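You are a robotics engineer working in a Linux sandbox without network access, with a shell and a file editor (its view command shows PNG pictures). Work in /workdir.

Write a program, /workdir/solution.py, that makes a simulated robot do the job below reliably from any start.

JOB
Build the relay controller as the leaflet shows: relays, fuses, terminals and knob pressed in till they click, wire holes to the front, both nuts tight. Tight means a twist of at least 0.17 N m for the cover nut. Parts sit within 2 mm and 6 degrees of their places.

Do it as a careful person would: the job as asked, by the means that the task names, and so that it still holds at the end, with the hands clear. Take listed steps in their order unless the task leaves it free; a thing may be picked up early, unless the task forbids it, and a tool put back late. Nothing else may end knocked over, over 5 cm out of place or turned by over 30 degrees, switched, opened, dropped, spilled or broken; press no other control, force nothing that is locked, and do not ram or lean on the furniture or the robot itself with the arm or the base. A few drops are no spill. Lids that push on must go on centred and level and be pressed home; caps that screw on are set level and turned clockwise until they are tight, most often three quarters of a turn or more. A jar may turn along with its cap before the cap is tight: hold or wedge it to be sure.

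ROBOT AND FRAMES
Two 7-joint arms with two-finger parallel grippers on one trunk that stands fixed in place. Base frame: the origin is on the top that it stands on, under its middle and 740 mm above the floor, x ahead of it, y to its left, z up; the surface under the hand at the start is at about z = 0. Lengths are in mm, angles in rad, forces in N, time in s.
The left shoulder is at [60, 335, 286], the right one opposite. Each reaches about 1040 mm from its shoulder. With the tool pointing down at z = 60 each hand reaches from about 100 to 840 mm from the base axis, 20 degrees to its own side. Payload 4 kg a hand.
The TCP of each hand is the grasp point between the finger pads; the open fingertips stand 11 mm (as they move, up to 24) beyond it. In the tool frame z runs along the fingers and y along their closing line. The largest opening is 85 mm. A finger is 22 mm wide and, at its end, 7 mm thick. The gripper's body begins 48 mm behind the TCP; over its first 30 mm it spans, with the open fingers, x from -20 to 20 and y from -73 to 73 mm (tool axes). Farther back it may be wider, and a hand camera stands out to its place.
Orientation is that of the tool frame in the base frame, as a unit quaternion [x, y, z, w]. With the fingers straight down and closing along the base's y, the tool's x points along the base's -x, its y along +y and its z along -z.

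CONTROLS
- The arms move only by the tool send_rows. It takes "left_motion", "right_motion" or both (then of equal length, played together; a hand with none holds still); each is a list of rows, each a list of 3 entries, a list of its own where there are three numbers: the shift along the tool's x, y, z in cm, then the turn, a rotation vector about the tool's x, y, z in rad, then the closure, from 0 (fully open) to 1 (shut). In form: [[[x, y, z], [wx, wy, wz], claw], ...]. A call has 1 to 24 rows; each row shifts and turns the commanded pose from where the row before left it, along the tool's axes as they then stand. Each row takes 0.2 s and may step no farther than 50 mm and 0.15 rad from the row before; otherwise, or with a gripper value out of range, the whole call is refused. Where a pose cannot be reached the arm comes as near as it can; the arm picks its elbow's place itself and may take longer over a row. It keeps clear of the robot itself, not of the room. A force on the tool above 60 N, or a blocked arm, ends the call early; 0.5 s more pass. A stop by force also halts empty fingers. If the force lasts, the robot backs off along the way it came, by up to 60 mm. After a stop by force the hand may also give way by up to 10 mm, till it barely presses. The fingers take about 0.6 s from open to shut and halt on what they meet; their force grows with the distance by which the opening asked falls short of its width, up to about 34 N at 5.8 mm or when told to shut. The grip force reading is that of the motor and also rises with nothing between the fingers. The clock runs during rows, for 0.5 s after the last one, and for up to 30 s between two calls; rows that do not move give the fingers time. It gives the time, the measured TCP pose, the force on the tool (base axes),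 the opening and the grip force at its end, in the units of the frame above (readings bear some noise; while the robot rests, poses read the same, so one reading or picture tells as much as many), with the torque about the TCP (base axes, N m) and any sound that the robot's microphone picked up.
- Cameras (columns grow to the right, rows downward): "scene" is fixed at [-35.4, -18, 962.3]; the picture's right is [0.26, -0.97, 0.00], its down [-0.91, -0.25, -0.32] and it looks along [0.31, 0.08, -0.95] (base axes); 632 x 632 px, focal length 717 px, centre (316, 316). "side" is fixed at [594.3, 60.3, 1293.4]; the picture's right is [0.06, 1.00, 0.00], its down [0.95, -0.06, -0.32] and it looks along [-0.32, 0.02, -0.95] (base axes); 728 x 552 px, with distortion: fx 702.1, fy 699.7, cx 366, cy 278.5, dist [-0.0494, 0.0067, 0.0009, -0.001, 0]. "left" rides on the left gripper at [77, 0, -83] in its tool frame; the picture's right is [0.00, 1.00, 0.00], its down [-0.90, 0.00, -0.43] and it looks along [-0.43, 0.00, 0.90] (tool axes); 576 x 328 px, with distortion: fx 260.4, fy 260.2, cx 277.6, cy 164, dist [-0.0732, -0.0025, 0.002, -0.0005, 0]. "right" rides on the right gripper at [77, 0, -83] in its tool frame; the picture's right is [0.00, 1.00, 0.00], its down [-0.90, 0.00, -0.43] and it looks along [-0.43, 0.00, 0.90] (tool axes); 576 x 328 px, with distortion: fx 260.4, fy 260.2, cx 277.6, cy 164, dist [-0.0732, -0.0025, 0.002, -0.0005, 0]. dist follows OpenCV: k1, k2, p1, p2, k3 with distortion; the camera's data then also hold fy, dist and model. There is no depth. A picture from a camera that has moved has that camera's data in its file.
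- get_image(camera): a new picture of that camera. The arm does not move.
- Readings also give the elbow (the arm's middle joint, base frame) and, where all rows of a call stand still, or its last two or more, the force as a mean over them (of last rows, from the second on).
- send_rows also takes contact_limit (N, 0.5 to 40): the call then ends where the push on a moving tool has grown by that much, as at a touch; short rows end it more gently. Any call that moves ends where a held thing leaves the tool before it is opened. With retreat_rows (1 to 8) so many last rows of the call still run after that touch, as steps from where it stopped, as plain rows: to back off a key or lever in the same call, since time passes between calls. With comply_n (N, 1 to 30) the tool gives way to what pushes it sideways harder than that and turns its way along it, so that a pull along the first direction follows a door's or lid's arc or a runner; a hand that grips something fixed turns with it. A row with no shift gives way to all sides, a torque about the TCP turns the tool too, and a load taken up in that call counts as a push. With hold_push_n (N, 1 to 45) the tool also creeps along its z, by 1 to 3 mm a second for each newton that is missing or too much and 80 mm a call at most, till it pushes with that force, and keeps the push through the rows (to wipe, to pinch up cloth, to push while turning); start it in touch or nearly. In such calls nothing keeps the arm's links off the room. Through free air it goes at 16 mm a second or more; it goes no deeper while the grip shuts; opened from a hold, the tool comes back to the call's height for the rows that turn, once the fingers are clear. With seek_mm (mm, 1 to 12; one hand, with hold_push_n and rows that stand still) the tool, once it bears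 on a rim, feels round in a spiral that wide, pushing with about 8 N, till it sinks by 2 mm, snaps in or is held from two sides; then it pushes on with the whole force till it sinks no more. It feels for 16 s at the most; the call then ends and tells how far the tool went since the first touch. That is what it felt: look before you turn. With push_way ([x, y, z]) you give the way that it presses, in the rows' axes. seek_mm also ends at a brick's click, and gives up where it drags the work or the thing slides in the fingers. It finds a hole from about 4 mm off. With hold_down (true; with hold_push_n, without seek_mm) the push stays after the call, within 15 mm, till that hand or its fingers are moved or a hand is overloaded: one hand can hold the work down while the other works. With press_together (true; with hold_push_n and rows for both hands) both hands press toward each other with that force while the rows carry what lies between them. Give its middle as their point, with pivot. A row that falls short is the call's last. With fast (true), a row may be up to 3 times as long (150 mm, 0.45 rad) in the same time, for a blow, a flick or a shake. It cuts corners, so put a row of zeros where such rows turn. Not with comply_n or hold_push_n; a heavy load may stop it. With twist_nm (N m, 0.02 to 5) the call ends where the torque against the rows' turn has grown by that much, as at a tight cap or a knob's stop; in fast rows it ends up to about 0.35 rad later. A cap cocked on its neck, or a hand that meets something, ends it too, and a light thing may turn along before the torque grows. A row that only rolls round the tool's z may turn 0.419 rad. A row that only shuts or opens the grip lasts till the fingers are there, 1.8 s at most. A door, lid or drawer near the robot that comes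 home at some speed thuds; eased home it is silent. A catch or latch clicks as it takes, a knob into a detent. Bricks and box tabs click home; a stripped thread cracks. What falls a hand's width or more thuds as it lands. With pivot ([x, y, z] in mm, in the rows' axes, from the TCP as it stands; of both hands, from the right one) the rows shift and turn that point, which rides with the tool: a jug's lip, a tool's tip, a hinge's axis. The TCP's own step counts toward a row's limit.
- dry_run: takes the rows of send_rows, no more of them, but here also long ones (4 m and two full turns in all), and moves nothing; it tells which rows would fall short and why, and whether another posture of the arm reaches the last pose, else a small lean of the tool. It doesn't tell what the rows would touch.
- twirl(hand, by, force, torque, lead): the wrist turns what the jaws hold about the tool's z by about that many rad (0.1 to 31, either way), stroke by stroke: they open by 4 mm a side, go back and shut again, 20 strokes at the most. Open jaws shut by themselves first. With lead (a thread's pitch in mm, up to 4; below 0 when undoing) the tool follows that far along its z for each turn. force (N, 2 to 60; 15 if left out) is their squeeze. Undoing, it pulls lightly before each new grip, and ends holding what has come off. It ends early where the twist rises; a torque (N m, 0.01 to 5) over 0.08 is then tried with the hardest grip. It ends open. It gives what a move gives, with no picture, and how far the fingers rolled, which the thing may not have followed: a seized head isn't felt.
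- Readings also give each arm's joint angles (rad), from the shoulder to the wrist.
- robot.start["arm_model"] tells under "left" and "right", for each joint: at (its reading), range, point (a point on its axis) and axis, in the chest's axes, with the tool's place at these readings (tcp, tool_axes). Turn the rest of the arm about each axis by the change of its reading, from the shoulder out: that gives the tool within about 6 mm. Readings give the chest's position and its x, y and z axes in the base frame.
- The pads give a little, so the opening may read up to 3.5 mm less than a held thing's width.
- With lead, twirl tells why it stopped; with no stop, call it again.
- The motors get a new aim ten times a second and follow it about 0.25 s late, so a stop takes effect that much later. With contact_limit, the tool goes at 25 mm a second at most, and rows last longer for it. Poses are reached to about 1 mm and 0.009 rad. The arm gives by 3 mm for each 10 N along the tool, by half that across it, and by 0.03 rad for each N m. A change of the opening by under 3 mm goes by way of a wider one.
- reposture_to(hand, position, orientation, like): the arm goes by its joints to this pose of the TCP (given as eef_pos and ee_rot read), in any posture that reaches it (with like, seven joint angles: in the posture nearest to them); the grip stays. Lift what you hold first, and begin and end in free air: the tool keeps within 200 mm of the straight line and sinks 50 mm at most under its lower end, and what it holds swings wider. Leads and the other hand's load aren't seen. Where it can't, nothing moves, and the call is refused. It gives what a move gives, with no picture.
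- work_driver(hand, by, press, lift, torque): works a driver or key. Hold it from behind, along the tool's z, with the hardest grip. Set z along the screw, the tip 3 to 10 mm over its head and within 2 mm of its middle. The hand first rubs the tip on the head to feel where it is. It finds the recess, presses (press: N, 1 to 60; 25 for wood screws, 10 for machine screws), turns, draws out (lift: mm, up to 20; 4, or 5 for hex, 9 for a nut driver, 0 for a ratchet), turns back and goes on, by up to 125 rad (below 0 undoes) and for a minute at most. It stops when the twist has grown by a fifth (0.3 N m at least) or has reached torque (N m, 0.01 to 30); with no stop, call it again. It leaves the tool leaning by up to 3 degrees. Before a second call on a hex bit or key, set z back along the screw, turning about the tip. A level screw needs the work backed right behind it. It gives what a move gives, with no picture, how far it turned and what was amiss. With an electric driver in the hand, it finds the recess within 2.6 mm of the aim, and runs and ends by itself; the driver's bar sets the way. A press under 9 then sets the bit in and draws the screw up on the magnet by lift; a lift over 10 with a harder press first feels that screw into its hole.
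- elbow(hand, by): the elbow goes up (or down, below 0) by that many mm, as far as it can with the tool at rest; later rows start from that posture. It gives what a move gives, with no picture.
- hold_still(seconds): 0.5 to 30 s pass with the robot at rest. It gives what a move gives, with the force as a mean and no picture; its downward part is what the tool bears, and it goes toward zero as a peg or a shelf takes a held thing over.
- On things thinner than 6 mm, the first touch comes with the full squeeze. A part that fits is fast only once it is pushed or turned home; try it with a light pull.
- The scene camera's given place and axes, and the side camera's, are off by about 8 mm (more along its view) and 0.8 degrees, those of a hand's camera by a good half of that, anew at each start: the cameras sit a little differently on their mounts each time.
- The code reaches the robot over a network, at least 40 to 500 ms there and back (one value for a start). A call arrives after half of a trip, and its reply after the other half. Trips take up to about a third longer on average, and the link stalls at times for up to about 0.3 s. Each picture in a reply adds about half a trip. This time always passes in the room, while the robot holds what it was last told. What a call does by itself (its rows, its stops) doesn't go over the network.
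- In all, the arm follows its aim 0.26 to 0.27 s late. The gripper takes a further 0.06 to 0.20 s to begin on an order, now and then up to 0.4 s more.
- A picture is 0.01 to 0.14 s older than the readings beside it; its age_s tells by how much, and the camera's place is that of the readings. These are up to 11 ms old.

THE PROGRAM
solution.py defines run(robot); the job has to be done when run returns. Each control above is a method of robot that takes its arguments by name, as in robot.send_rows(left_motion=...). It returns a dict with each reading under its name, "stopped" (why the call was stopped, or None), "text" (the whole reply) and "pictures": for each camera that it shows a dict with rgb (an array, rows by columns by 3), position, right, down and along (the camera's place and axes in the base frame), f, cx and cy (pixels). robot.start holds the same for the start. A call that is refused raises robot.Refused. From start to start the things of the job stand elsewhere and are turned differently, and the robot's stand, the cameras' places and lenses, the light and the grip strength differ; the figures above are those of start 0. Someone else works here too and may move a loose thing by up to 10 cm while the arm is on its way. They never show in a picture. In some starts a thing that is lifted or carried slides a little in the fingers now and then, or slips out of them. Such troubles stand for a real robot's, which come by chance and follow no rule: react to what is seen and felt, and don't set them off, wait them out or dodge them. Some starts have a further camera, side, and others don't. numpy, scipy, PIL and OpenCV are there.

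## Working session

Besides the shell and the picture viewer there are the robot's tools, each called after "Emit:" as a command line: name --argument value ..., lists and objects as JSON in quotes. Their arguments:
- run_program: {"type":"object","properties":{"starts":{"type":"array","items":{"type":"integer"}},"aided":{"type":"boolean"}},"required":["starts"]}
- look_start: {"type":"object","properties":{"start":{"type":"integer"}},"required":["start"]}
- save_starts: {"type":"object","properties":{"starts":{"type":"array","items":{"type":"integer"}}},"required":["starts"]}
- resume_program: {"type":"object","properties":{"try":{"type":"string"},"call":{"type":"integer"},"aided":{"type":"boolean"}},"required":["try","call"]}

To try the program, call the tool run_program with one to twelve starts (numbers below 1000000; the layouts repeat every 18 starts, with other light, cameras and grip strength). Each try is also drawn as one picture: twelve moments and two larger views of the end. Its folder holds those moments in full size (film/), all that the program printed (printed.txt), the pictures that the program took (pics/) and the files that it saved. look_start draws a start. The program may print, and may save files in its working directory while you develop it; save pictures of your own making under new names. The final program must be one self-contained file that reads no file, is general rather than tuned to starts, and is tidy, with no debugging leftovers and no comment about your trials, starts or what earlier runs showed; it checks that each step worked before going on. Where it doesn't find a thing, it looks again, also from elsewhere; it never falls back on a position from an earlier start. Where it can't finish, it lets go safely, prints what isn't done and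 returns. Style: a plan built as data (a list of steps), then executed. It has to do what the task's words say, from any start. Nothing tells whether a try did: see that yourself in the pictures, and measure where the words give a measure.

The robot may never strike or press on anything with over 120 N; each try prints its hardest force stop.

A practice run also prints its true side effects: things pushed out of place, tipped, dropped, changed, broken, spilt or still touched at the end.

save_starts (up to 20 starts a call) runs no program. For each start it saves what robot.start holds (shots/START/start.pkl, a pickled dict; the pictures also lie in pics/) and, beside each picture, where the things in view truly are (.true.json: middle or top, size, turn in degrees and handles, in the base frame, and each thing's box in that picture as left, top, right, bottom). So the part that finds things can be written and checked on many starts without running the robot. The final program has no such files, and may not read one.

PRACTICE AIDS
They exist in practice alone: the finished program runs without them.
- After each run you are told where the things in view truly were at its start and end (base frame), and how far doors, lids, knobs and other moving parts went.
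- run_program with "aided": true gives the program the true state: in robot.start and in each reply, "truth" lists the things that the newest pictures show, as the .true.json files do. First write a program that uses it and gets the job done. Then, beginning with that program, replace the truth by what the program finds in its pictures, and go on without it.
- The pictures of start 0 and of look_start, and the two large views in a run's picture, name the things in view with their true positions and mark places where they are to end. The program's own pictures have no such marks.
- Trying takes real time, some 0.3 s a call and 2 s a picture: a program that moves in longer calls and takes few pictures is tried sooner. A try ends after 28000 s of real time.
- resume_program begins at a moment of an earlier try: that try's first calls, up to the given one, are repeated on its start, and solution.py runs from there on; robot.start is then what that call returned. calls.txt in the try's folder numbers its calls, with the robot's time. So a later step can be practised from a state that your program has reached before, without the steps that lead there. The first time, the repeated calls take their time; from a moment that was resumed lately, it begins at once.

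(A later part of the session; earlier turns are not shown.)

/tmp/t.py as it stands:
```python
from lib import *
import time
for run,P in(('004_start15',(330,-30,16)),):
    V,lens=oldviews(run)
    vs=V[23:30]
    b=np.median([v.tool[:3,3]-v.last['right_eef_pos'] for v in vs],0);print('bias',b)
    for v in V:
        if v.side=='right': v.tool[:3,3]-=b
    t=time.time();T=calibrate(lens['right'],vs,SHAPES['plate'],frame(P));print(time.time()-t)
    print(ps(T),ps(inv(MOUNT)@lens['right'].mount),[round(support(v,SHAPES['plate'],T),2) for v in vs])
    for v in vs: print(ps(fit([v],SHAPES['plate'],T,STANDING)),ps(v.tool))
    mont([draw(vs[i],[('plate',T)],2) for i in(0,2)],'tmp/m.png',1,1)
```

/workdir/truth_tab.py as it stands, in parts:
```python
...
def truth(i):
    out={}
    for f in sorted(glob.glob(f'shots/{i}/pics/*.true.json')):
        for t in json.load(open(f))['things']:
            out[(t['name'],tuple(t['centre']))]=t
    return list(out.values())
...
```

```bash
cd /workdir && cat src/c_vision.py src/d_hand.py
```

```text
# ---------------------------------------------------------------- pictures

MOUNT = frame((77, 0, -83), np.array([(0, 1, 0), (-0.9029, 0, -0.4298), (-0.4298, 0, 0.9029)]).T)
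GAMMA = 2.2
LYING = np.array([0, 0, 0.5, 30, 30, 0.01])  # how far a pose may be off: three turns, three shifts
STANDING = np.array([0, 0, 0.5, 30, 30, 30])
FREE = np.array([0.5, 0.5, 0.5, 30, 30, 30])


def ramp(values, low, high):
    return np.clip((values - low) / (high - low), 0, 1)


def filled(shape, outlines):
    mask = np.zeros(shape, np.uint8)
    for outline in outlines:
        cv2.fillConvexPoly(mask, cv2.convexHull(np.round(outline).astype(np.int32)), 1)
    return mask


class View:
    """A picture from a hand camera. The lens object holds that camera's calibration."""

    def __init__(self, picture, lens, opening):
        self.lens = lens
        self.rgb = picture["rgb"].astype(np.float32)
        self.light = cv2.GaussianBlur((self.rgb / 255) ** GAMMA, (0, 0), 0.6)
        u, _, v = np.linalg.svd(np.array([picture[axis] for axis in ("right", "down", "along")], float).T)
        self.tool = frame(picture["position"], u @ v) @ inv(MOUNT)
        self.focal = np.array([picture["f"], picture.get("fy", picture["f"])], float)
        self.centre = np.array([picture["cx"], picture["cy"]], float)
        self.warp = np.array(picture.get("dist", np.zeros(5)), float)
        self.size = np.array(self.rgb.shape[1::-1])
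        self.clear = np.pad(np.ones(self.size[::-1] - 6, bool), 3)
        self.block([apply(self.tool, solid) for solid in gripper_solids(opening)[:10]], lens.doubt)
        self.cache = {}

    @property
    def pose(self):
        return self.tool @ self.lens.mount

    @property
    def eye(self):
        return self.pose[:3, 3]

    def distort(self, xy):
        k1, k2, p1, p2, k3 = self.warp
        x, y = xy[..., 0], xy[..., 1]
        r = np.minimum(x * x + y * y, 3)
        gain = 1 + r * (k1 + r * (k2 + r * k3))
        return np.stack([x * gain + 2 * p1 * x * y + p2 * (r + 2 * x * x),
                         y * gain + 2 * p2 * x * y + p1 * (r + 2 * y * y)], -1)

    def project(self, points):
        pose = self.pose
        q = (points - pose[:3, 3]) @ pose[:3, :3]
        return self.distort(q[..., :2] / np.maximum(q[..., 2:], 5)) * self.focal + self.centre

    def ray(self, pixels):
        xy = seen = (np.asarray(pixels, float) - self.centre) / self.focal
        for _ in range(8):
            xy = xy + seen - self.distort(xy)
        return unit(np.concatenate([xy, np.ones_like(xy[..., :1])], -1) @ self.pose[:3, :3].T)

    def at_height(self, pixels, z):
        ray = self.ray(pixels)
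        return self.eye + ray * (z - self.eye[2]) / np.minimum(ray[..., 2:], -0.05)

    def pick(self, image, pixels):
        u, v = np.moveaxis(np.clip(np.round(pixels), 0, self.size - 1).astype(int), -1, 0)
        return image[v, u]

    def shows(self, points):
        return self.pick(self.clear, self.project(points))

    def covered(self, solids, margin):
        mask = filled(self.clear.shape, [self.project(solid) for solid in solids])
        return cv2.dilate(mask, np.ones((2 * margin + 1,) * 2, np.uint8)) > 0

    def block(self, solids, margin=2):
        self.clear &= ~self.covered(solids, margin)

    def colour(self, name):
        """How much each pixel looks like that colour, from 0 to 1."""
        if "hsv" not in self.cache:
            balanced = cv2.GaussianBlur(self.rgb, (0, 0), 0.6) * self.lens.balance / 255
            self.cache["hsv"] = cv2.split(cv2.cvtColor(balanced, cv2.COLOR_RGB2HSV))
        if name not in self.cache:
            self.cache[name] = COLOURS[name](*self.cache["hsv"]).astype(np.float32)
        return self.cache[name]

    def evidence(self, colour):
        """For 16 outward directions, how well each pixel suits an inner edge, then an outline."""
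        if "edges" not in self.cache:
            smooth = cv2.GaussianBlur(self.rgb, (0, 0), 0.9)
            dv, du = np.gradient(smooth, axis=(0, 1))
            uu, uv, vv = (du * du).sum(2), (du * dv).sum(2), (dv * dv).sum(2)
            peak = cv2.dilate(np.sqrt(uu + vv), np.ones((5, 5))) + 4
            slopes = [np.sqrt(np.maximum(c * c * uu + 2 * c * s * uv + s * s * vv, 0)) for c, s in COMPASS[:8]]
            self.cache["edges"] = np.stack([np.maximum(slopes[i] - 0.6 * slopes[i - 4], 0) / peak
                                            for i in range(8)] * 2).astype(np.float32)
        edges = self.cache["edges"]
        if colour is None:
            return np.concatenate([edges, edges])
        dv, du = np.gradient(cv2.GaussianBlur(self.colour(colour), (0, 0), 1.2))
        steps = np.stack([np.clip(-4 * (c * du + s * dv), -0.5, 1) for c, s in COMPASS]).astype(np.float32)
        return np.concatenate([edges, 0.6 * (edges + steps)])

    def edges_of(self, shape, T):
        """Visible edge points: in the room, in the picture, their normals there, and outline flags."""
        points, directions, outward = shape.seen_from(apply(inv(T), self.eye))
        points = apply(T, points)
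        pixels = self.project(points)
        along = unit(self.project(points + 0.1 * directions @ T[:3, :3].T) - pixels)
        normals = along[:, ::-1] * (1, -1)
        side = ((self.project(points + 0.1 * outward @ T[:3, :3].T) - pixels) * normals).sum(1)
        normals[side < 0] *= -1
        keep = self.pick(self.clear, pixels)
        return points[keep], pixels[keep], normals[keep], outward.any(1)[keep]

    def misfit(self, shape, T, reach):
        """Edge points, their distance (px) from the picture's edges, its change per mm, and weights."""
        points, pixels, normals, _ = self.edges_of(shape, T)
        if not len(points):
            return points, np.zeros(0), np.zeros((0, 3)), np.zeros(0)
        steps = np.arange(-reach - 1, reach + 1.01, 0.5)
        across = pixels[:, None] + normals[:, None] * steps[:, None]
        along = 0.7 * normals[:, None, ::-1] * (1, -1)
        profile = sum(cv2.remap(self.light, (across + s * along).astype(np.float32), None, cv2.INTER_CUBIC)
                      for s in (1, -1)) / 2
        slope = norm(profile[:, 2:] - profile[:, :-2], axis=2)
        shown = 255 * np.maximum(profile, 0) ** (1 / GAMMA)
        contrast = norm(shown[:, 3:-1] - shown[:, 1:-3], axis=2)
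        peaks = (slope[:, 1:-1] >= slope[:, 2:]) & (slope[:, 1:-1] > slope[:, :-2])
        merit = peaks * np.minimum(contrast, 15 + contrast / 3) * np.exp(-(steps[2:-2] / reach) ** 2)
        i, k = np.arange(len(points)), merit.argmax(1)
        a, b, c = slope[i, k], slope[i, k + 1], slope[i, k + 2]
        weights = ramp(contrast[i, k], 3, 18) * peaks[i, k]
        found = steps[k + 2] + np.clip(0.25 * (a - c) / np.minimum(a - 2 * b + c, -1e-9), -0.5, 0.5)
        change = np.stack([((self.project(points + 0.01 * e) - pixels) * normals).sum(1) for e in (X, Y, Z)], 1)
        return points, -found, change / 0.01, weights


class Lens:
    """What has been learned of one hand camera: its true mount and its colour balance."""

    def __init__(self):
        self.mount = MOUNT
        self.balance = np.ones(3, np.float32)
        self.doubt = 14  # pixels kept clear around the fingers

    def balance_on(self, views):
        """The dark mat serves as a grey card."""
        pixels = np.vstack([view.rgb[view.clear] for view in views])
        high, low = pixels.max(1), pixels.min(1)
        grey = pixels[(high > 35) & (high < 125) & (high - low < 0.22 * high)]
        for _ in range(4):
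            middle = np.median(grey, 0)
            shares = grey / middle
            grey = grey[(np.ptp(shares, axis=1) < 0.1) & (abs(shares[:, 1] - 1) < 0.4)]
        self.balance = (middle.mean() / middle * (78 / middle.mean()) ** 0.5).astype(np.float32)
        for view in views:
            view.cache.clear()


def hue_near(hue, middle, width):
    return ramp(abs((hue - middle + 180) % 360 - 180), width + 6, width - 2)


COMPASS = [(np.cos(a), np.sin(a)) for a in np.arange(16) * np.pi / 8]
COLOURS = {
    "orange": lambda h, s, v: hue_near(h, 31, 11) * ramp(s, 0.3, 0.48) * ramp(v, 0.1, 0.18),
    "stripe": lambda h, s, v: hue_near(h, 20, 12) * ramp(s, 0.2, 0.4) * ramp(v, 0.25, 0.4),
    "red": lambda h, s, v: hue_near(h, 0, 11) * ramp(s, 0.3, 0.48) * ramp(v, 0.1, 0.18),
    "green": lambda h, s, v: hue_near(h, 130, 32) * ramp(s, 0.14, 0.3) * ramp(v, 0.08, 0.16),
    "blue": lambda h, s, v: hue_near(h, 232, 17) * ramp(s, 0.2, 0.4) * ramp(v, 0.1, 0.18),
    "pink": lambda h, s, v: hue_near(h, 0, 22) * ramp(s, 0.06, 0.12) * ramp(s, 0.42, 0.34) * ramp(v, 0.4, 0.5),
    "pale": lambda h, s, v: ramp(v, 0.33, 0.5) * np.maximum(ramp(s, 0.16, 0.08), hue_near(h, 60, 35) * ramp(s, 0.32, 0.24)),
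    "grey": lambda h, s, v: ramp(v, 0.48, 0.4) * ramp(s, 0.22, 0.14),
    "black": lambda h, s, v: ramp(v, 0.28, 0.18) * ramp(s * v, 0.08, 0.05),
}
COLOUR_OF = {"spacer": "pale", "nut": None, "knob": None, "relay": "orange", "blue fuse": "blue",
             "red fuse": "red", "green terminal": "green", "supply terminal": "black", "board": None,
             "cover": "pale", "plate": None}


def blobs(mask, least):
    """The pixel lists of a mask's connected patches."""
    count, labels, stats, _ = cv2.connectedComponentsWithStats(mask.astype(np.uint8))
    return [np.argwhere(labels[y:y + h, x:x + w] == i)[:, ::-1] + (x, y)
            for i, (x, y, w, h, area) in enumerate(stats) if i and area >= least]


def moved_by(T, twist):
    return frame(T[:3, 3] + twist[3:], turn(twist[:3]) @ T[:3, :3])


def robust(misses, weights, reach):
    return weights / (1 + (misses / max(0.35, reach / 4)) ** 2)


def fit(views, shape, T, slack, reaches=(4, 3, 2, 2, 2), axes=np.eye(3)):
    """The pose near T at which the shape's edges lie on those of the pictures."""
    basis = np.kron(np.eye(2), axes) * slack
    state = np.zeros(6)
    for reach in reaches:
        H, g = 0.5 * np.eye(6), 0.5 * state
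        for view in views:
            points, misses, change, weights = view.misfit(shape, T, reach)
            J = np.hstack([np.cross(points - T[:3, 3], change), change]) @ basis
            weights = robust(misses, weights, reach)
            H, g = H + J.T @ (J * weights[:, None]), g + J.T @ (weights * misses)
        step = -np.linalg.solve(H, g)
        state, T = state + step, moved_by(T, basis @ step)
    return T


def support(view, shape, T):
    """The share of the shape's visible edges that the picture bears out."""
    _, misses, _, weights = view.misfit(shape, T, 2)
    return float((np.sqrt(weights) * ramp(abs(misses), 1.1, 0.5)).sum() / max(len(misses), 20))


def match(view, kind, poses, span, keep=3, shape=None):
    """Slides each pose over the picture by up to span pixels; gives the best as (score, pose)."""
    shape = shape or SHAPES[kind]
    maps = np.pad(view.evidence(COLOUR_OF[kind]), ((0, 0), (span, span), (span, span)))
    windows = np.lib.stride_tricks.sliding_window_view(maps, (2 * span + 1,) * 2, axis=(1, 2))
    found = []
    for T in poses:
        points, pixels, normals, outline = view.edges_of(shape, T)
        if len(points) < 8:
            continue
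        way = np.round(np.arctan2(normals[:, 1], normals[:, 0]) * 8 / np.pi).astype(int) % 16
        u, v = np.round(pixels).astype(int).T
        scores = windows[way + 16 * outline, v, u].sum(0) / (len(points) + 10)
        shift = np.array(np.unravel_index(scores.argmax(), scores.shape))[::-1] - span
        middle = points.mean(0)
        there = view.at_height(view.project(middle) + shift, middle[2])
        found.append((float(scores.max()), shifted(T, there - middle)))
    return sorted(found, key=lambda entry: -entry[0])[:keep]


def calibrate(lens, views, shape, T):
    """Fits a camera's mount and a level thing's pose to several views of that thing."""
    for reach in (8, 8, 6, 5, 4, 3, 3, 2, 2, 2):
        H, g = np.diag([1e3] * 3 + [0.01] * 3 + [1e12, 1e12, 1, 0.001, 0.001, 0.001]), np.zeros(12)
        for view in views:
            points, misses, change, weights = view.misfit(shape, T, reach)
            R = view.pose[:3, :3]
            J = np.hstack([-np.cross(points - view.eye, change) @ R, -change @ R,
                           np.cross(points - T[:3, 3], change), change])
            weights = robust(misses, weights, reach)
            H, g = H + J.T @ (J * weights[:, None]), g + J.T @ (weights * misses)
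        step = -np.linalg.solve(H, g)
        lens.mount, T = lens.mount @ frame(step[3:6], turn(step[:3])), moved_by(T, step[6:])
    return T


# ---------------------------------------------------------------- arms

SHOULDER = np.array([60.0, 330.0, 286.0])
UPPER_ARM, FOREARM, WRIST_TO_TCP = 420.8, 314.3, 309.5
JOINT_LOW = np.array([-3.05, -2.19, -3.05, 0.25, -3.05, -2.04, -3.05])
JOINT_HIGH = np.array([3.05, 2.19, 3.05, 2.53, 3.05, 2.04, 3.05])
MIRROR = np.diag([1.0, -1.0, 1.0, 1.0])
STILL = [0.0, 0.0, 0.0]


def posture(side, T, swivel=0.25):
    """Joint angles that reach T with the elbow up and a little outward; None if out of reach."""
    if side == "right":
        T = MIRROR @ T @ MIRROR
    reach = T[:3, 3] - WRIST_TO_TCP * T[:3, 2] - SHOULDER
    d = norm(reach)
    if not 120 < d < UPPER_ARM + FOREARM - 1:
        return None
    along = (UPPER_ARM ** 2 - FOREARM ** 2 + d * d) / (2 * d)
    u = reach / d
    out = turn(-swivel * u) @ unit(Z - u[2] * u)
    upper = (along * u + np.sqrt(UPPER_ARM ** 2 - along ** 2) * out) / UPPER_ARM
    fore = (reach - UPPER_ARM * upper) / FOREARM
    hinge = unit(np.cross(upper, fore))
    A = np.column_stack([np.cross(hinge, upper), hinge, upper])
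    B = np.column_stack([np.cross(hinge, fore), hinge, fore]).T @ T[:3, :3]
    s = 1 if A[2, 0] < 0 else -1
    return np.array([-np.arctan2(s * A[1, 2], s * A[0, 2]), s * np.arccos(A[2, 2]),
                     np.arctan2(s * A[2, 1], -s * A[2, 0]), np.arccos(upper @ fore),
                     np.arctan2(B[1, 2], B[0, 2]), np.arccos(np.clip(B[2, 2], -1, 1)),
                     np.arctan2(-B[2, 1], B[2, 0])])


class Hand:
    """One arm with its gripper and camera."""

    def __init__(self, robot, side):
        self.robot, self.side = robot, side
        self.reading = robot.start
        self.aim = self.pose
        self.claw = 0.0

    def read(self, name):
        return np.array(self.reading[f"{self.side}_{name}"], float)

    @property
    def pose(self):
        return frame(self.read("eef_pos"), Rotation.from_quat(self.read("ee_rot")).as_matrix())

    @property
    def width(self):
        return float(self.read("grip_width"))

    def send(self, rows, **options):
        self.reading = self.robot.send_rows(**{f"{self.side}_motion": rows}, **options)
        return self.reading

    def follow(self, poses, **options):
        rows, at = [], self.aim
        for T in poses:
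            step = inv(at) @ T
            rows.append([(step[:3, 3] / 10).tolist(), turn_vector(step).tolist(), self.claw])
            at = T
        for i in range(0, len(rows), 24):
            self.send(rows[i:i + 24], **options)
            if self.reading["stopped"] or "out of reach" in self.reading["text"]:
                self.aim = self.pose
                return False
        self.aim = at
        return True

    def move(self, T, pace=40.0, **options):
        distance, angle = gap(self.aim, T)
        n = int(max(1, np.ceil(distance / pace), np.ceil(angle / 0.14)))
        spin = turn_vector(T[:3, :3] @ self.aim[:3, :3].T)
        line = [frame(self.aim[:3, 3] + k * (T[:3, 3] - self.aim[:3, 3]), turn(k * spin) @ self.aim[:3, :3])
                for k in np.arange(1, n + 1) / n]
        return self.follow(line, **options)

    def open_to(self, width):
        self.claw = float(np.clip(1 - width / 85, 0, 1))
        self.send([[STILL, STILL, self.claw]])
```

```bash
cd /workdir && cat src/e_scene.py src/x_debug.py lib.py /tmp/common.py; cat t.py; cat show.sh
```

```text
# ---------------------------------------------------------------- what lies where

MAT_TOP, PAD_TOP, PLATE_TOP = 8.0, 14.0, 16.0
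MAP_CORNER, MAP_SIZE = np.array([-150, -700]), np.array([1000, 1500])  # 1 mm cells
SMALL = [kind for kind in SIZES if kind not in ("board", "cover")]
LEAST_SCORE = 0.42
TRUNK = [corners((-60, -45, 0), (45, 45, 900)), corners((0, -30, 0), (85, 30, 160))] + [
    corners((5, y - 55, 0), (115, y + 55, 300)) for y in (330, -330)]


class Thing:
    """A loose part as last seen."""

    def __init__(self, kind, pose, score):
        self.kind, self.pose, self.score = kind, pose, score

    @property
    def middle(self):
        return apply(self.pose, (0, 0, SIZES[self.kind][2] / 2))

    def solids(self):
        return solids_of(SHAPES[self.kind], self.pose)


def solids_of(shape, T):
    return [apply(T, hull) for hull in shape.hulls()]


def cells(points):
    """Row and column of the height map under each point."""
    index = np.clip(np.round(np.asarray(points)[..., :2] - MAP_CORNER), 0, MAP_SIZE - 1).astype(int)
    return index[..., 0], index[..., 1]


def raised(heights, solids):
    """A copy of a height map with these solids standing in it."""
    heights = heights.copy()
    for solid in sorted(solids, key=lambda solid: solid[:, 2].max()):
        outline = np.stack(cells(solid)[::-1], 1)
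        low, high = outline.min(0), outline.max(0) + 1
        part = heights[low[1]:high[1], low[0]:high[0]]
        part[:] = np.maximum(part, filled(part.shape, [outline - low]) * solid[:, 2].max())
    return heights


def resting_poses(kind, spot):
    """All the ways in which a small part may stand or lie on the floor at that spot."""
    dx, dy, dz = SIZES[kind]
    if kind in ROUND:
        rests = [(np.eye(3), dz, 360), (turn(np.pi / 2 * Y), dx, 180 if kind == "spacer" else 360)]
    else:
        sided = kind in WIRE_HOLES
        rests = [(np.eye(3), dz, 360 if sided else 180), (turn(np.pi / 2 * Y), dx, 360), (turn(np.pi / 2 * X), dy, 360),
                 (turn(np.pi * X), dz, 180)] + [(turn(-np.pi / 2 * Y), dx, 360)] * sided
    poses = []
    for R, height, sweep in rests:
        for yaw in [0] if kind in ROUND and R[2, 2] > 0.5 else rad(np.arange(0, sweep, 15)):
            poses.append(level(spot + height / 2 * Z, yaw) @ frame(R=R) @ frame((0, 0, -dz / 2)))
    return poses


def best_pose(view, kind, poses, span, slack=LYING, keep=4):
    """The best of some guesses once slid and fitted to the picture, as a Thing; None if none shows."""
    things = []
    for _, T in match(view, kind, poses, span, keep):
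        for _, T in match(view, kind, [T], 4):
            T = fit([view], SHAPES[kind], T, slack, (3, 2, 2) if kind in SMALL else (5, 4, 3, 3, 2, 2))
            things += [Thing(kind, T, 0.6 * score + 0.4 * support(view, SHAPES[kind], T))
                       for score, _ in match(view, kind, [T], 1)]
    return max(things, key=lambda thing: thing.score, default=None)


def patches(view, mask, z, least, most, length=np.inf):
    """The patches of a mask, laid on the plane at height z, whose area (mm2) and length are in range."""
    found = []
    for pixels in blobs(mask & view.clear, 5):
        points = view.at_height(pixels, z)
        a, b = view.at_height(pixels.mean(0) + np.eye(2), z) - view.at_height(pixels.mean(0), z)
        if least < len(pixels) * norm(np.cross(a, b)) < most and np.ptp(points, axis=0).max() < length:
            found.append((pixels.mean(0), points))
    return found


def closed(mask, size):
    return cv2.morphologyEx(mask.astype(np.uint8), cv2.MORPH_CLOSE, np.ones((size, size), np.uint8)) > 0


def main_axis(points):
    return np.linalg.svd(points - points.mean(0), full_matrices=False)[2][0]


def see_plate(view):
    """The plate, found by its orange stripe."""
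    poses = []
    for _, points in patches(view, view.colour("stripe") > 0.4, PLATE_TOP, 50, 500, 75):
        axis = main_axis(points)
        if np.ptp(points @ axis) > 35 and np.ptp(points @ np.cross(axis, Z)) < 14:
            for yaw in np.arctan2(axis[1], axis[0]) + rad(np.array([-93, -90, -87, 87, 90, 93])):
                poses.append(level(points.mean(0), yaw) @ frame((56, 0, 0)))
    return best_pose(view, "plate", poses, 8, STANDING, 2)


def see_cover(view):
    """The cover, found by its dark label in a pale field."""
    value = cv2.GaussianBlur(view.rgb[..., 1], (0, 0), 1)
    dark = value < 0.72 * cv2.dilate(value, np.ones((25, 25)))
    poses = []
    for _, points in patches(view, closed(dark, 3) & (view.colour("blue") < 0.5), 66, 900, 2600, 85):
        axis = main_axis(points)
        if np.ptp(points @ axis) > 50 and np.ptp(points @ np.cross(axis, Z)) < 42:
            for yaw in np.arctan2(axis[1], axis[0]) + rad(np.array([-94, -90, -86, 86, 90, 94])):
                poses.append(level(points.mean(0), yaw) @ frame((0, -16, -58)))
    return best_pose(view, "cover", poses, 10, STANDING, 2)


def board_spots(view):
    """Where the board may be, judged by its colours."""
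    mask = closed(np.maximum.reduce([view.colour(name) for name in ("blue", "green", "red")]) > 0.5, 5)
    return [points.mean(0) for _, points in patches(view, mask, 20, 3500, 20000, 200)]


def see_board(view):
    """The board, found by its two green sockets; it may lie tilted."""
    sockets = [points.mean(0) for _, points in patches(view, closed(view.colour("green") > 0.4, 5), 24, 150, 1100, 50)]
    tilts = [turn(rad(size) * np.array([np.cos(a), np.sin(a), 0]))
             for size, n in ((0, 1), (7, 6), (14, 12)) for a in np.arange(n) * 2 * np.pi / n]
    poses = [level((a + b) / 2, np.arctan2(*(a - b)[1::-1]) - np.pi / 2 + spin) @ frame(R=R) @ frame((35, 0, -6))
             for a in sockets for b in sockets if 42 < norm(a - b) < 59 for R in tilts for spin in (-0.04, 0.04)]
    return best_pose(view, "board", poses, 8, FREE, 6)


class Scene:
    """The table as far as it is known: the ground, the loose parts and the controller so far."""

    def __init__(self):
        self.ground = raised(np.zeros(MAP_SIZE, np.float32), TRUNK)
        self.things = []
        self.plate = None
        self.build = SHAPES["plate"]

    def heights(self, without=None, small=True):
        solids = [] if self.plate is None else solids_of(self.build, self.plate)
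        for thing in self.things:
            if thing is not without and (small or thing.kind not in SMALL):
                solids += thing.solids()
        return raised(self.ground, solids)

    def large_solids(self):
        return solids_of(self.build, self.plate) + [
            solid for thing in self.things if thing.kind not in SMALL for solid in thing.solids()]

    def map_ground(self, views):
        """Enters the mat, the foam and the standing leaflet into the height map."""
        grid = np.stack(np.meshgrid(np.arange(70, 700, 1.0), np.arange(-600, 700, 1.0), indexing="ij"), -1)

        def regions(colour, z, close, trim):
            votes, seen = np.zeros((2, *grid.shape[:2]))
            for view in views:
                pixels = view.project(np.dstack([grid, np.full(grid.shape[:2], z)]))
                free = view.pick(view.clear & ~view.covered(self.large_solids(), 3), pixels)
                weight = free / (1e4 + ((grid - view.eye[:2]) ** 2).sum(2)) ** 2
                votes += weight * cv2.remap(view.colour(colour), pixels.astype(np.float32), None, cv2.INTER_LINEAR)
                seen += weight
            mask = closed(votes > 0.5 * seen, close).astype(np.uint8)
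            mask = cv2.morphologyEx(mask, cv2.MORPH_OPEN, np.ones((trim, trim), np.uint8))
            return sorted((grid[p[:, 1], p[:, 0]].astype(np.float32) for p in blobs(mask, 120)), key=len)[::-1]

        def slab(points, top):
            return np.c_[cv2.boxPoints(cv2.minAreaRect(points)), np.full(4, top)]

        slabs = [slab(points, MAT_TOP) for points in regions("grey", MAT_TOP, 3, 9)[:1]]
        slabs += [slab(points, PLATE_TOP if i else PAD_TOP) for i, points in enumerate(regions("pink", PAD_TOP, 3, 3))]
        self.ground = raised(self.ground, slabs)
        for points in regions("pale", 0, 9, 19)[:1]:
            if len(points) > 5000:
                self.add_leaflet(cv2.convexHull(points)[:, 0])

    def add_leaflet(self, outline):
        """The leaflet rises steeply from its foot, the long side of its outline that faces the robot."""
        sides = np.roll(outline, -1, 0) - outline
        along = unit(sides[np.argmax(-sides[:, 1] - abs(sides[:, 0]))])
        back = np.array([-along[1], along[0]])
        foot = (outline @ back).min()
        ends = outline[outline @ back < foot + 15] @ along
        x, y = np.indices(MAP_SIZE, np.float32) + MAP_CORNER[:, None, None]
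        behind, beside = x * back[0] + y * back[1] - foot, x * along[0] + y * along[1]
        within = (beside > ends.min() - 12) & (beside < ends.max() + 12)
        self.ground = np.maximum(self.ground, within * np.clip(1.6 * behind + 4, 0, 260)).astype(np.float32)

    def sight(self, view, kinds, near=None, radius=np.inf):
        """The small parts of these kinds that a picture shows, best first."""
        floor = self.heights(small=False)
        found = []
        for kind in kinds:
            spots = [self.landing(view, pixel, floor, min(SIZES[kind]) / 2 if kind != "nut" else 14)
                     for pixel in self.clues(view, kind)]
            spots = [spot for spot in spots if spot is not None and (near is None or norm((spot - near)[:2]) < radius)]
            if kind == "nut":
                guesses = match(view, kind, [frame(spot) for spot in spots], 13, 8)
                spots = [np.r_[T[:2, 3], floor[cells(T[:3, 3])]] for _, T in guesses]
            found += [best_pose(view, kind, resting_poses(kind, spot), int(3500 / norm(spot - view.eye))) for spot in spots]
        kept = []
        for thing in sorted((t for t in found if t and t.score > LEAST_SCORE), key=lambda t: -t.score):
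            if not any(overlap(thing, other) for other in kept) and view.shows(thing.solids()[0]).mean() > 0.7:
                kept.append(thing)
        return kept

    def clues(self, view, kind):
        """Pixels at which a part of this kind may be."""
        if kind == "nut":
            pixels = np.array([(u, v) for u in range(12, view.size[0], 24) for v in range(12, view.size[1], 24)])
            return pixels[view.pick(view.clear, pixels)]
        dx, dy, dz = SIZES[kind]
        colours = ("red", "black") if kind == "knob" else (COLOUR_OF[kind],)
        return [pixel for colour in colours
                for pixel, _ in patches(view, closed(view.colour(colour) > 0.5, 3), 20, 0.25 * dx * dy,
                                        2.6 * dy * dz, 1.6 * norm(SIZES[kind]))]

    @staticmethod
    def landing(view, pixel, floor, above):
        """The spot of floor under a point that is seen at this pixel and lies so high above the floor."""
        heights = np.arange(75.0, -1, -1)
        line = view.at_height(np.tile(pixel, (len(heights), 1)), heights[:, None] + above)
        under = floor[cells(line)]
        i = np.argmax(under >= heights)
        if 0 < i and under[i] < 70 and 70 < line[i, 0] < 700 and abs(line[i, 1]) < 650:
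            return np.r_[line[i, :2], under[i]]
        return None


def overlap(a, b):
    return norm((a.middle - b.middle)[:2]) < (min(SIZES[a.kind]) + min(SIZES[b.kind])) / 2


import pickle, time
np.set_printoptions(precision=2, suppress=True, linewidth=200)
LOGF = []
def log(*a):
    if not LOGF: LOGF.append(open('log.txt', 'w'))
    print(*a, file=LOGF[0], flush=True)
def extra(r):
    return [x for x in r['text'].split('\n') if not x.startswith(('t:', 'left_', 'right_', 'chest', 'left joints', 'right joints'))]
PICS = []
def snap(h, tag):
    r = h.robot.get_image(camera=h.side)
    PICS.append((tag, h.side, r['pictures'][h.side], {k: v for k, v in h.reading.items() if k not in ('pictures',)}))
def dump(): pickle.dump(PICS, open('pics.pkl', 'wb'))
import os,glob,pickle,sys
os.environ['OMP_NUM_THREADS']='1';os.environ['OPENBLAS_NUM_THREADS']='1'
for f in sorted(glob.glob('/workdir/src/[a-t]_*.py')): exec(compile(open(f).read(),f,'exec'))
from mont import mont
from truth_tab import truth
cv2.setNumThreads(1)
np.set_printoptions(precision=2,suppress=True,linewidth=200)
def draw(v,items,scale=3,around=None,half=50):
    im=cv2.resize(v.rgb.astype(np.uint8),None,fx=scale,fy=scale,interpolation=cv2.INTER_CUBIC)
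    for sh,T in items:
        if isinstance(sh,str): sh=SHAPES[sh]
        for p in v.edges_of(sh,T)[1]: cv2.circle(im,tuple(np.round(((p+.5)*scale-.5)*16).astype(int).tolist()),12,(255,255,0),-1,cv2.LINE_AA,4)
    if around is not None:
        u,w=(v.project(np.array(around,float))*scale).astype(int);h=half*scale
        im=np.pad(im,((h,h),(h,h),(0,0)));u=np.clip(u,0,576*scale);w=np.clip(w,0,328*scale);im=im[w:w+2*h,u:u+2*h]
    return np.ascontiguousarray(im)
def oldviews(run):
    L=pickle.load(open(f'/workdir/runs/{run}/log.pkl','rb'));lens={'left':Lens(),'right':Lens()};V=[]
    for e in L:
        if e[0]=='truth': continue
        tag,sd,r,last=e
        v=View(r['pictures'][sd],lens[sd],last[sd+'_grip_width']);v.side=sd;v.tag=tag;v.last=last;V.append(v)
    return V,lens
def ps(T): return '(%.2f %.2f %.2f | yaw %.1f tilt %.1f)'%(*T[:3,3],np.degrees(yaw_of(T)),np.degrees(tilt_of(T)))

def state(h, tag):
    e = h.pose[:3, 3] - h.aim[:3, 3]
    log(h.side[0], tag, h.pose[:3, 3], 'err', e, 'F', h.read('contact_force'), 'M', h.read('moment'), 'w', h.width, h.read('grip_force'), 't', h.reading['t'], extra(h.reading), {k: v for k, v in h.reading.items() if not k.startswith(("left", "right", "chest")) and k not in ("t", "text", "pictures", "truth", "stopped") and v is not None})
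def settle(h, T, tol=0.45):
    h.move(T)
    for k in range(4):
        e = T[:3, 3] - h.pose[:3, 3]
        if norm(e) < tol: break
        h.move(shifted(h.aim, .7 * e))
def tip(w): return 24 - (57.15 - np.sqrt(57.15 ** 2 - (w / 2 - 5) ** 2))
def at(p, yaw, w): return frame(np.array(p) + tip(w) * Z, downward(rad(yaw)))
def up(h, z): h.move(frame((*h.aim[:2, 3], z), h.aim[:3, :3]))
def pick(h, p, yaw, w, op=14, z=140):
    T = at(p, yaw, w)
    h.claw = 1 - (w + op) / 85
    h.move(frame((*p[:2], z), T[:3, :3])); h.move(shifted(T, 25 * Z)); settle(h, T); state(h, 'at')
    h.open_to(0); state(h, 'shut'); G = h.pose
    h.move(shifted(h.aim, 12 * Z), pace=6); state(h, 'lifted'); up(h, z)
    return G
def release(h, w, z=140):
    h.aim = h.pose; h.open_to(w); state(h, 'open'); up(h, z)
def push(h, n, rows=5, **k):
    h.send([[STILL, STILL, h.claw]] * rows, hold_push_n=n, **k); h.aim = h.pose; state(h, 'push %s %s' % (n, k))
def lower(h, d, lim=4):
    h.move(shifted(h.aim, -d * Z), pace=2, contact_limit=lim); state(h, 'lower')
from lib import *
import time
for s in map(int,sys.argv[1:]):
    V,lens=oldviews(f'006_start{s}')
    for sd in lens: lens[sd].balance_on([v for v in V if v.side==sd])
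    t=time.time();S=Scene()
    P=[see_plate(v) for v in V];C=[see_cover(v) for v in V];B=[see_board(v) for v in V]
    print('---',s,lens['left'].balance,lens['right'].balance,'%.1f'%(time.time()-t))
    for n,L in(('plate',P),('cover',C),('board',B)): print(n,' '.join('-' if not p else '%.2f'%p.score+(ps(p.pose) if p.score>.45 else '') for p in L))
    print('spots',[np.round(p).tolist() for v in V for p in board_spots(v)])
    print('true',[(t['name'][11:],t['centre'],t['yaw']+90,t['tilt']) for t in truth(s%18) if 'controller' in t['name']])
#!/bin/bash
# show.sh RUN cols scale [slice]
d=$(ls -d runs/$1* | head -1)
python3 -c "
import pickle
from mont import mont
P=pickle.load(open('$d/pics.pkl','rb'))[${4:-:}]
mont([p[2]['rgb'] for p in P],'tmp/m.png',$2,$3)"
```

View /workdir/start0/pics/000_scene.png

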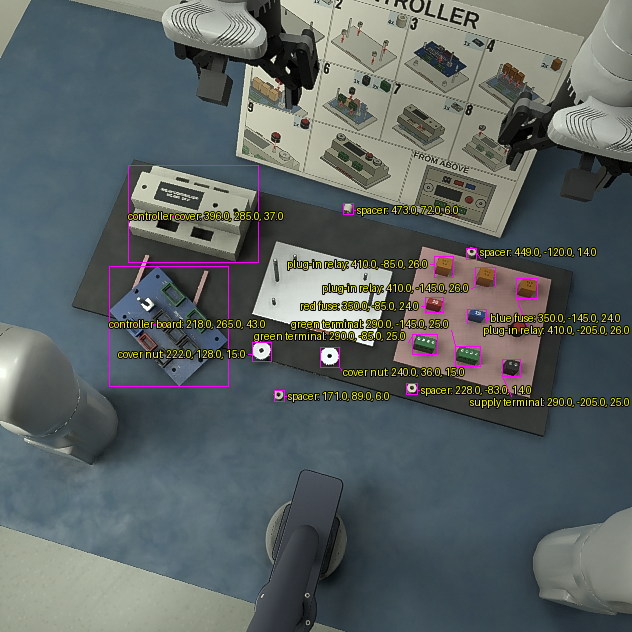

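```bash
cd /workdir && cat truth_tab.py mont.py; python3 -c "
from truth_tab import truth
for t in truth(0): print(t)
"; ./show.sh 011 4 0.7 >/dev/null; ls runs/011_start0; cat runs/011_start0/log.txt | cut -c1-260 | head -40
```

```text
import json,glob,sys,pickle
def truth(i):
    out={}
    for f in sorted(glob.glob(f'shots/{i}/pics/*.true.json')):
        for t in json.load(open(f))['things']:
            out[(t['name'],tuple(t['centre']))]=t
    return list(out.values())
if __name__=='__main__':
  for i in map(int,sys.argv[1:]):
    T=truth(i)
    print('---',i)
    by={}
    for t in T: by.setdefault(t['name'],[]).append(t)
    for n in sorted(by):
        print('  ',n,' | '.join('%d,%d,%d y%d t%d'%(*t['centre'],t['yaw'],t['tilt']) for t in by[n]))
import sys
from PIL import Image, ImageDraw
def mont(files,out,cols=2,scale=1.5,crop=None,rot=False):
    ims=[]
    for f in files:
        im=Image.open(f).convert('RGB') if isinstance(f,str) else Image.fromarray(f)
        if crop: im=im.crop(crop)
        if rot: im=im.rotate(180)
        im=im.resize((int(im.width*scale),int(im.height*scale)),Image.BICUBIC)
        if isinstance(f,str): ImageDraw.Draw(im).text((3,3),f.split('/')[-1],fill=(255,255,0))
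        ims.append(im)
    w=max(i.width for i in ims);h=max(i.height for i in ims)
    W=Image.new('RGB',(w*cols,h*((len(ims)+cols-1)//cols)))
    for i,im in enumerate(ims): W.paste(im,((i%cols)*w,(i//cols)*h))
    W.save(out)
if __name__=='__main__':
    run=sys.argv[1]; cols=int(sys.argv[2]); sc=float(sys.argv[3])
    import glob
    fs=[]
    for n in sys.argv[4:]:
        fs+=sorted(glob.glob(f'runs/{run}*/pics/{int(n):03d}_*.png'))
    mont(fs,'tmp/m.png',cols,sc)
{'name': 'spacer', 'centre': [473.0, 72.0, 6.0], 'size': [13.0, 12.0, 12.0], 'yaw': -90.0, 'tilt': 90, 'foot_top_z': [0.0, 12.0], 'box': [360, 438, 368, 446]}
{'name': 'spacer', 'centre': [228.0, -83.0, 14.0], 'size': [13.0, 12.0, 12.0], 'yaw': 159.0, 'tilt': 0, 'foot_top_z': [8.0, 20.0], 'box': [270, 312, 277, 320]}
{'name': 'spacer', 'centre': [449.0, -120.0, 14.0], 'size': [13.0, 12.0, 12.0], 'yaw': 155.0, 'tilt': 0, 'foot_top_z': [8.0, 20.0], 'box': [252, 431, 261, 440]}
{'name': 'spacer', 'centre': [171.0, 89.0, 6.0], 'size': [13.0, 12.0, 12.0], 'yaw': -34.0, 'tilt': 0, 'foot_top_z': [0.0, 12.0], 'box': [359, 279, 365, 287]}
{'name': 'controller board', 'centre': [218.0, 265.0, 43.0], 'size': [148.0, 92.0, 58.0], 'yaw': 60.0, 'tilt': 11, 'foot_top_z': [0.0, 86.0], 'box': [411, 268, 450, 306]}
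{'name': 'controller cover', 'centre': [396.0, 285.0, 37.0], 'size': [160.0, 104.0, 58.0], 'yaw': -90.0, 'tilt': 0, 'foot_top_z': [8.0, 66.0], 'box': [432, 357, 528, 422]}
{'name': 'plug-in relay', 'centre': [410.0, -85.0, 26.0], 'size': [20.0, 16.0, 33.0], 'yaw': -90.0, 'tilt': 0, 'foot_top_z': [10.0, 43.0], 'box': [267, 405, 280, 418]}
{'name': 'plug-in relay', 'centre': [410.0, -145.0, 26.0], 'size': [20.0, 16.0, 33.0], 'yaw': -90.0, 'tilt': 0, 'foot_top_z': [10.0, 43.0], 'box': [234, 408, 247, 419]}
{'name': 'plug-in relay', 'centre': [410.0, -205.0, 26.0], 'size': [20.0, 16.0, 33.0], 'yaw': -90.0, 'tilt': 0, 'foot_top_z': [10.0, 43.0], 'box': [200, 410, 214, 421]}
{'name': 'green terminal', 'centre': [290.0, -85.0, 25.0], 'size': [28.0, 14.0, 30.0], 'yaw': -90.0, 'tilt': 0, 'foot_top_z': [10.0, 40.0], 'box': [264, 341, 280, 352]}
{'name': 'green terminal', 'centre': [290.0, -145.0, 25.0], 'size': [28.0, 14.0, 30.0], 'yaw': -90.0, 'tilt': 0, 'foot_top_z': [10.0, 40.0], 'box': [231, 343, 249, 354]}
{'name': 'supply terminal', 'centre': [290.0, -205.0, 25.0], 'size': [17.0, 14.0, 30.0], 'yaw': -90.0, 'tilt': 0, 'foot_top_z': [10.0, 40.0], 'box': [202, 346, 213, 356]}
{'name': 'red fuse', 'centre': [350.0, -85.0, 24.0], 'size': [20.0, 9.0, 29.0], 'yaw': -90.0, 'tilt': 0, 'foot_top_z': [10.0, 39.0], 'box': [267, 375, 280, 382]}
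{'name': 'blue fuse', 'centre': [350.0, -145.0, 24.0], 'size': [20.0, 9.0, 29.0], 'yaw': -90.0, 'tilt': 0, 'foot_top_z': [10.0, 39.0], 'box': [234, 377, 247, 384]}
{'name': 'cover nut', 'centre': [222.0, 128.0, 15.0], 'size': [25.0, 24.0, 14.0], 'yaw': -169.0, 'tilt': 0, 'foot_top_z': [8.0, 22.0], 'box': [378, 298, 391, 312]}
{'name': 'cover nut', 'centre': [240.0, 36.0, 15.0], 'size': [25.0, 24.0, 14.0], 'yaw': -90.0, 'tilt': 0, 'foot_top_z': [8.0, 22.0], 'box': [329, 311, 344, 324]}
calls.txt
film
film.png
log.txt
pics
pics.pkl
printed.txt
solution.py
r at [ 409.9 -144.7   59.1] err [-1.29 -0.82 -0.13] F [ 0.3 -0.3 -0.9] M [ 0.    0.03 -0.01] w 30.5 0.2 t 18.5 [] {}
r shut [ 409.9 -144.7   59.1] err [-1.29 -0.82 -0.13] F [-0.1  0.   0.4] M [ 0.    0.02 -0.03] w 15.9 34.3 t 20.0 [] {}
r lifted [ 410.8 -144.6   71.4] err [-0.39 -0.72  0.17] F [ 0.  -0.2 -0.4] M [0.03 0.01 0.01] w 15.9 33.9 t 21.3 [] {}
r lower [ 409.5 -144.6   59.2] err [ 0.37 -0.25 -0.18] F [-0.6 -0.1  0.6] M [ 0.02  0.02 -0.01] w 15.9 33.8 t 49.0 [] {}
r open [ 409.5 -144.6   59.2] err [0. 0. 0.] F [-0.3  0.3  0.3] M [-0.01  0.02 -0.02] w 28.0 0.2 t 50.3 [] {}
r at [ 349.6 -145.    55.1] err [-0.19 -0.49  0.25] F [-0.7 -0.5 -0.1] M [0.04 0.   0.03] w 22.7 0.1 t 58.2 [] {}
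r shut [ 349.7 -145.    55.2] err [-0.09 -0.49  0.35] F [ 0.4  0.1 -1.1] M [0.02 0.   0.  ] w 9.2 33.9 t 59.6 [] {}
r lifted [ 350.  -144.3   66.5] err [ 0.21  0.21 -0.35] F [ 0.1 -0.1  0.4] M [0.   0.   0.01] w 9.2 33.6 t 61.1 [] {}
r lower [ 349.3 -145.    55.8] err [-0.26  0.   -0.59] F [0.3 1.3 0.1] M [-0.01  0.02  0.  ] w 8.7 33.7 t 87.1 [] {}
r open [ 349.5 -144.9   56.1] err [0.2 0.1 0.3] F [-0.5  1.1  0.4] M [ 0.    0.03 -0.05] w 20.9 0.0 t 88.4 [] {}
r at [ 290.5 -145.    55.4] err [0.78 0.7  0.02] F [ 0.1  0.  -0.8] M [0.01 0.01 0.01] w 27.6 0.1 t 98.6 [] {}
r shut [ 290.6 -145.    56.3] err [0.88 0.7  0.92] F [ 0.2 -0.4  0.6] M [-0.01  0.01  0.  ] w 14.0 33.8 t 100.1 [] {}
r lifted [ 290.8 -145.5   68.1] err [1.08 0.2  0.72] F [0.  0.1 0.1] M [ 0.    0.01 -0.01] w 14.0 34.4 t 101.4 [] {}
r lower [ 291.1 -144.4   59.3] err [0. 0. 0.] F [ 0.5 -0.1  1. ] M [ 0.   -0.03 -0.01] w 14.0 33.7 t 126.1 ["stopped in row 4 (right hand): the force on the tool changed by as much as was asked; the commanded pose now lies on the row's line, as far along as th
r open [ 291.1 -144.4   59.3] err [0. 0. 0.] F [ 0.6 -1.  -0.2] M [-0.01  0.    0.01] w 25.9 0.0 t 127.6 [] {}
r at [ 290.7 -205.    55.9] err [ 0.84  0.49 -1.02] F [-0.3  0.7  0.1] M [-0.02  0.    0.  ] w 28.0 0.0 t 137.9 [] {}
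r shut [ 290.3 -205.    55.9] err [ 0.44  0.49 -1.02] F [ 0.4  0.  -0.3] M [ 0.    0.02 -0.02] w 13.9 33.4 t 139.4 [] {}
r lifted [ 289.7 -205.2   68.9] err [-0.16  0.29 -0.02] F [-0.7 -0.3  0.2] M [-0.01  0.   -0.04] w 13.9 33.8 t 140.8 [] {}
r lower [ 290.8 -204.3   58. ] err [0. 0. 0.] F [-0.2  0.1  0.4] M [0.   0.02 0.  ] w 13.9 33.8 t 165.3 ["stopped in row 4 (right hand): the force on the tool changed by as much as was asked; the commanded pose now lies on the row's line, as far along as the t
r open [ 290.8 -204.1   57.9] err [ 0.   0.2 -0.1] F [-0.3 -0.9 -0.3] M [0.01 0.   0.04] w 25.9 0.1 t 167.2 [] {}
r at [ 350.1 -205.4   47.8] err [-1.86 -0.61 -1.14] F [0.5 0.  0.2] M [ 0.03  0.   -0.01] w 34.1 0.0 t 174.8 [] {}
r shut [ 350.  -205.1   48.9] err [-1.96 -0.31 -0.04] F [-0.3 -0.3 -0.1] M [0.01 0.   0.02] w 20.8 33.7 t 176.2 [] {}
r lifted [ 350.6 -204.9   60.3] err [-1.36 -0.11 -0.64] F [-0.8  0.2 -1.2] M [ 0.01 -0.07  0.01] w 20.8 34.0 t 177.5 [] {}
r lower [ 349.2 -205.8   49.2] err [-1.5   1.05 -0.26] F [ 0.  -0.6 -0.2] M [ 0.01  0.   -0.02] w 20.8 34.1 t 201.2 [] {}
r open [ 349.3 -205.8   49.4] err [0.1 0.  0.2] F [-0.5  0.2 -0.4] M [ 0.    0.01 -0.01] w 32.3 0.1 t 202.5 [] {}
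```

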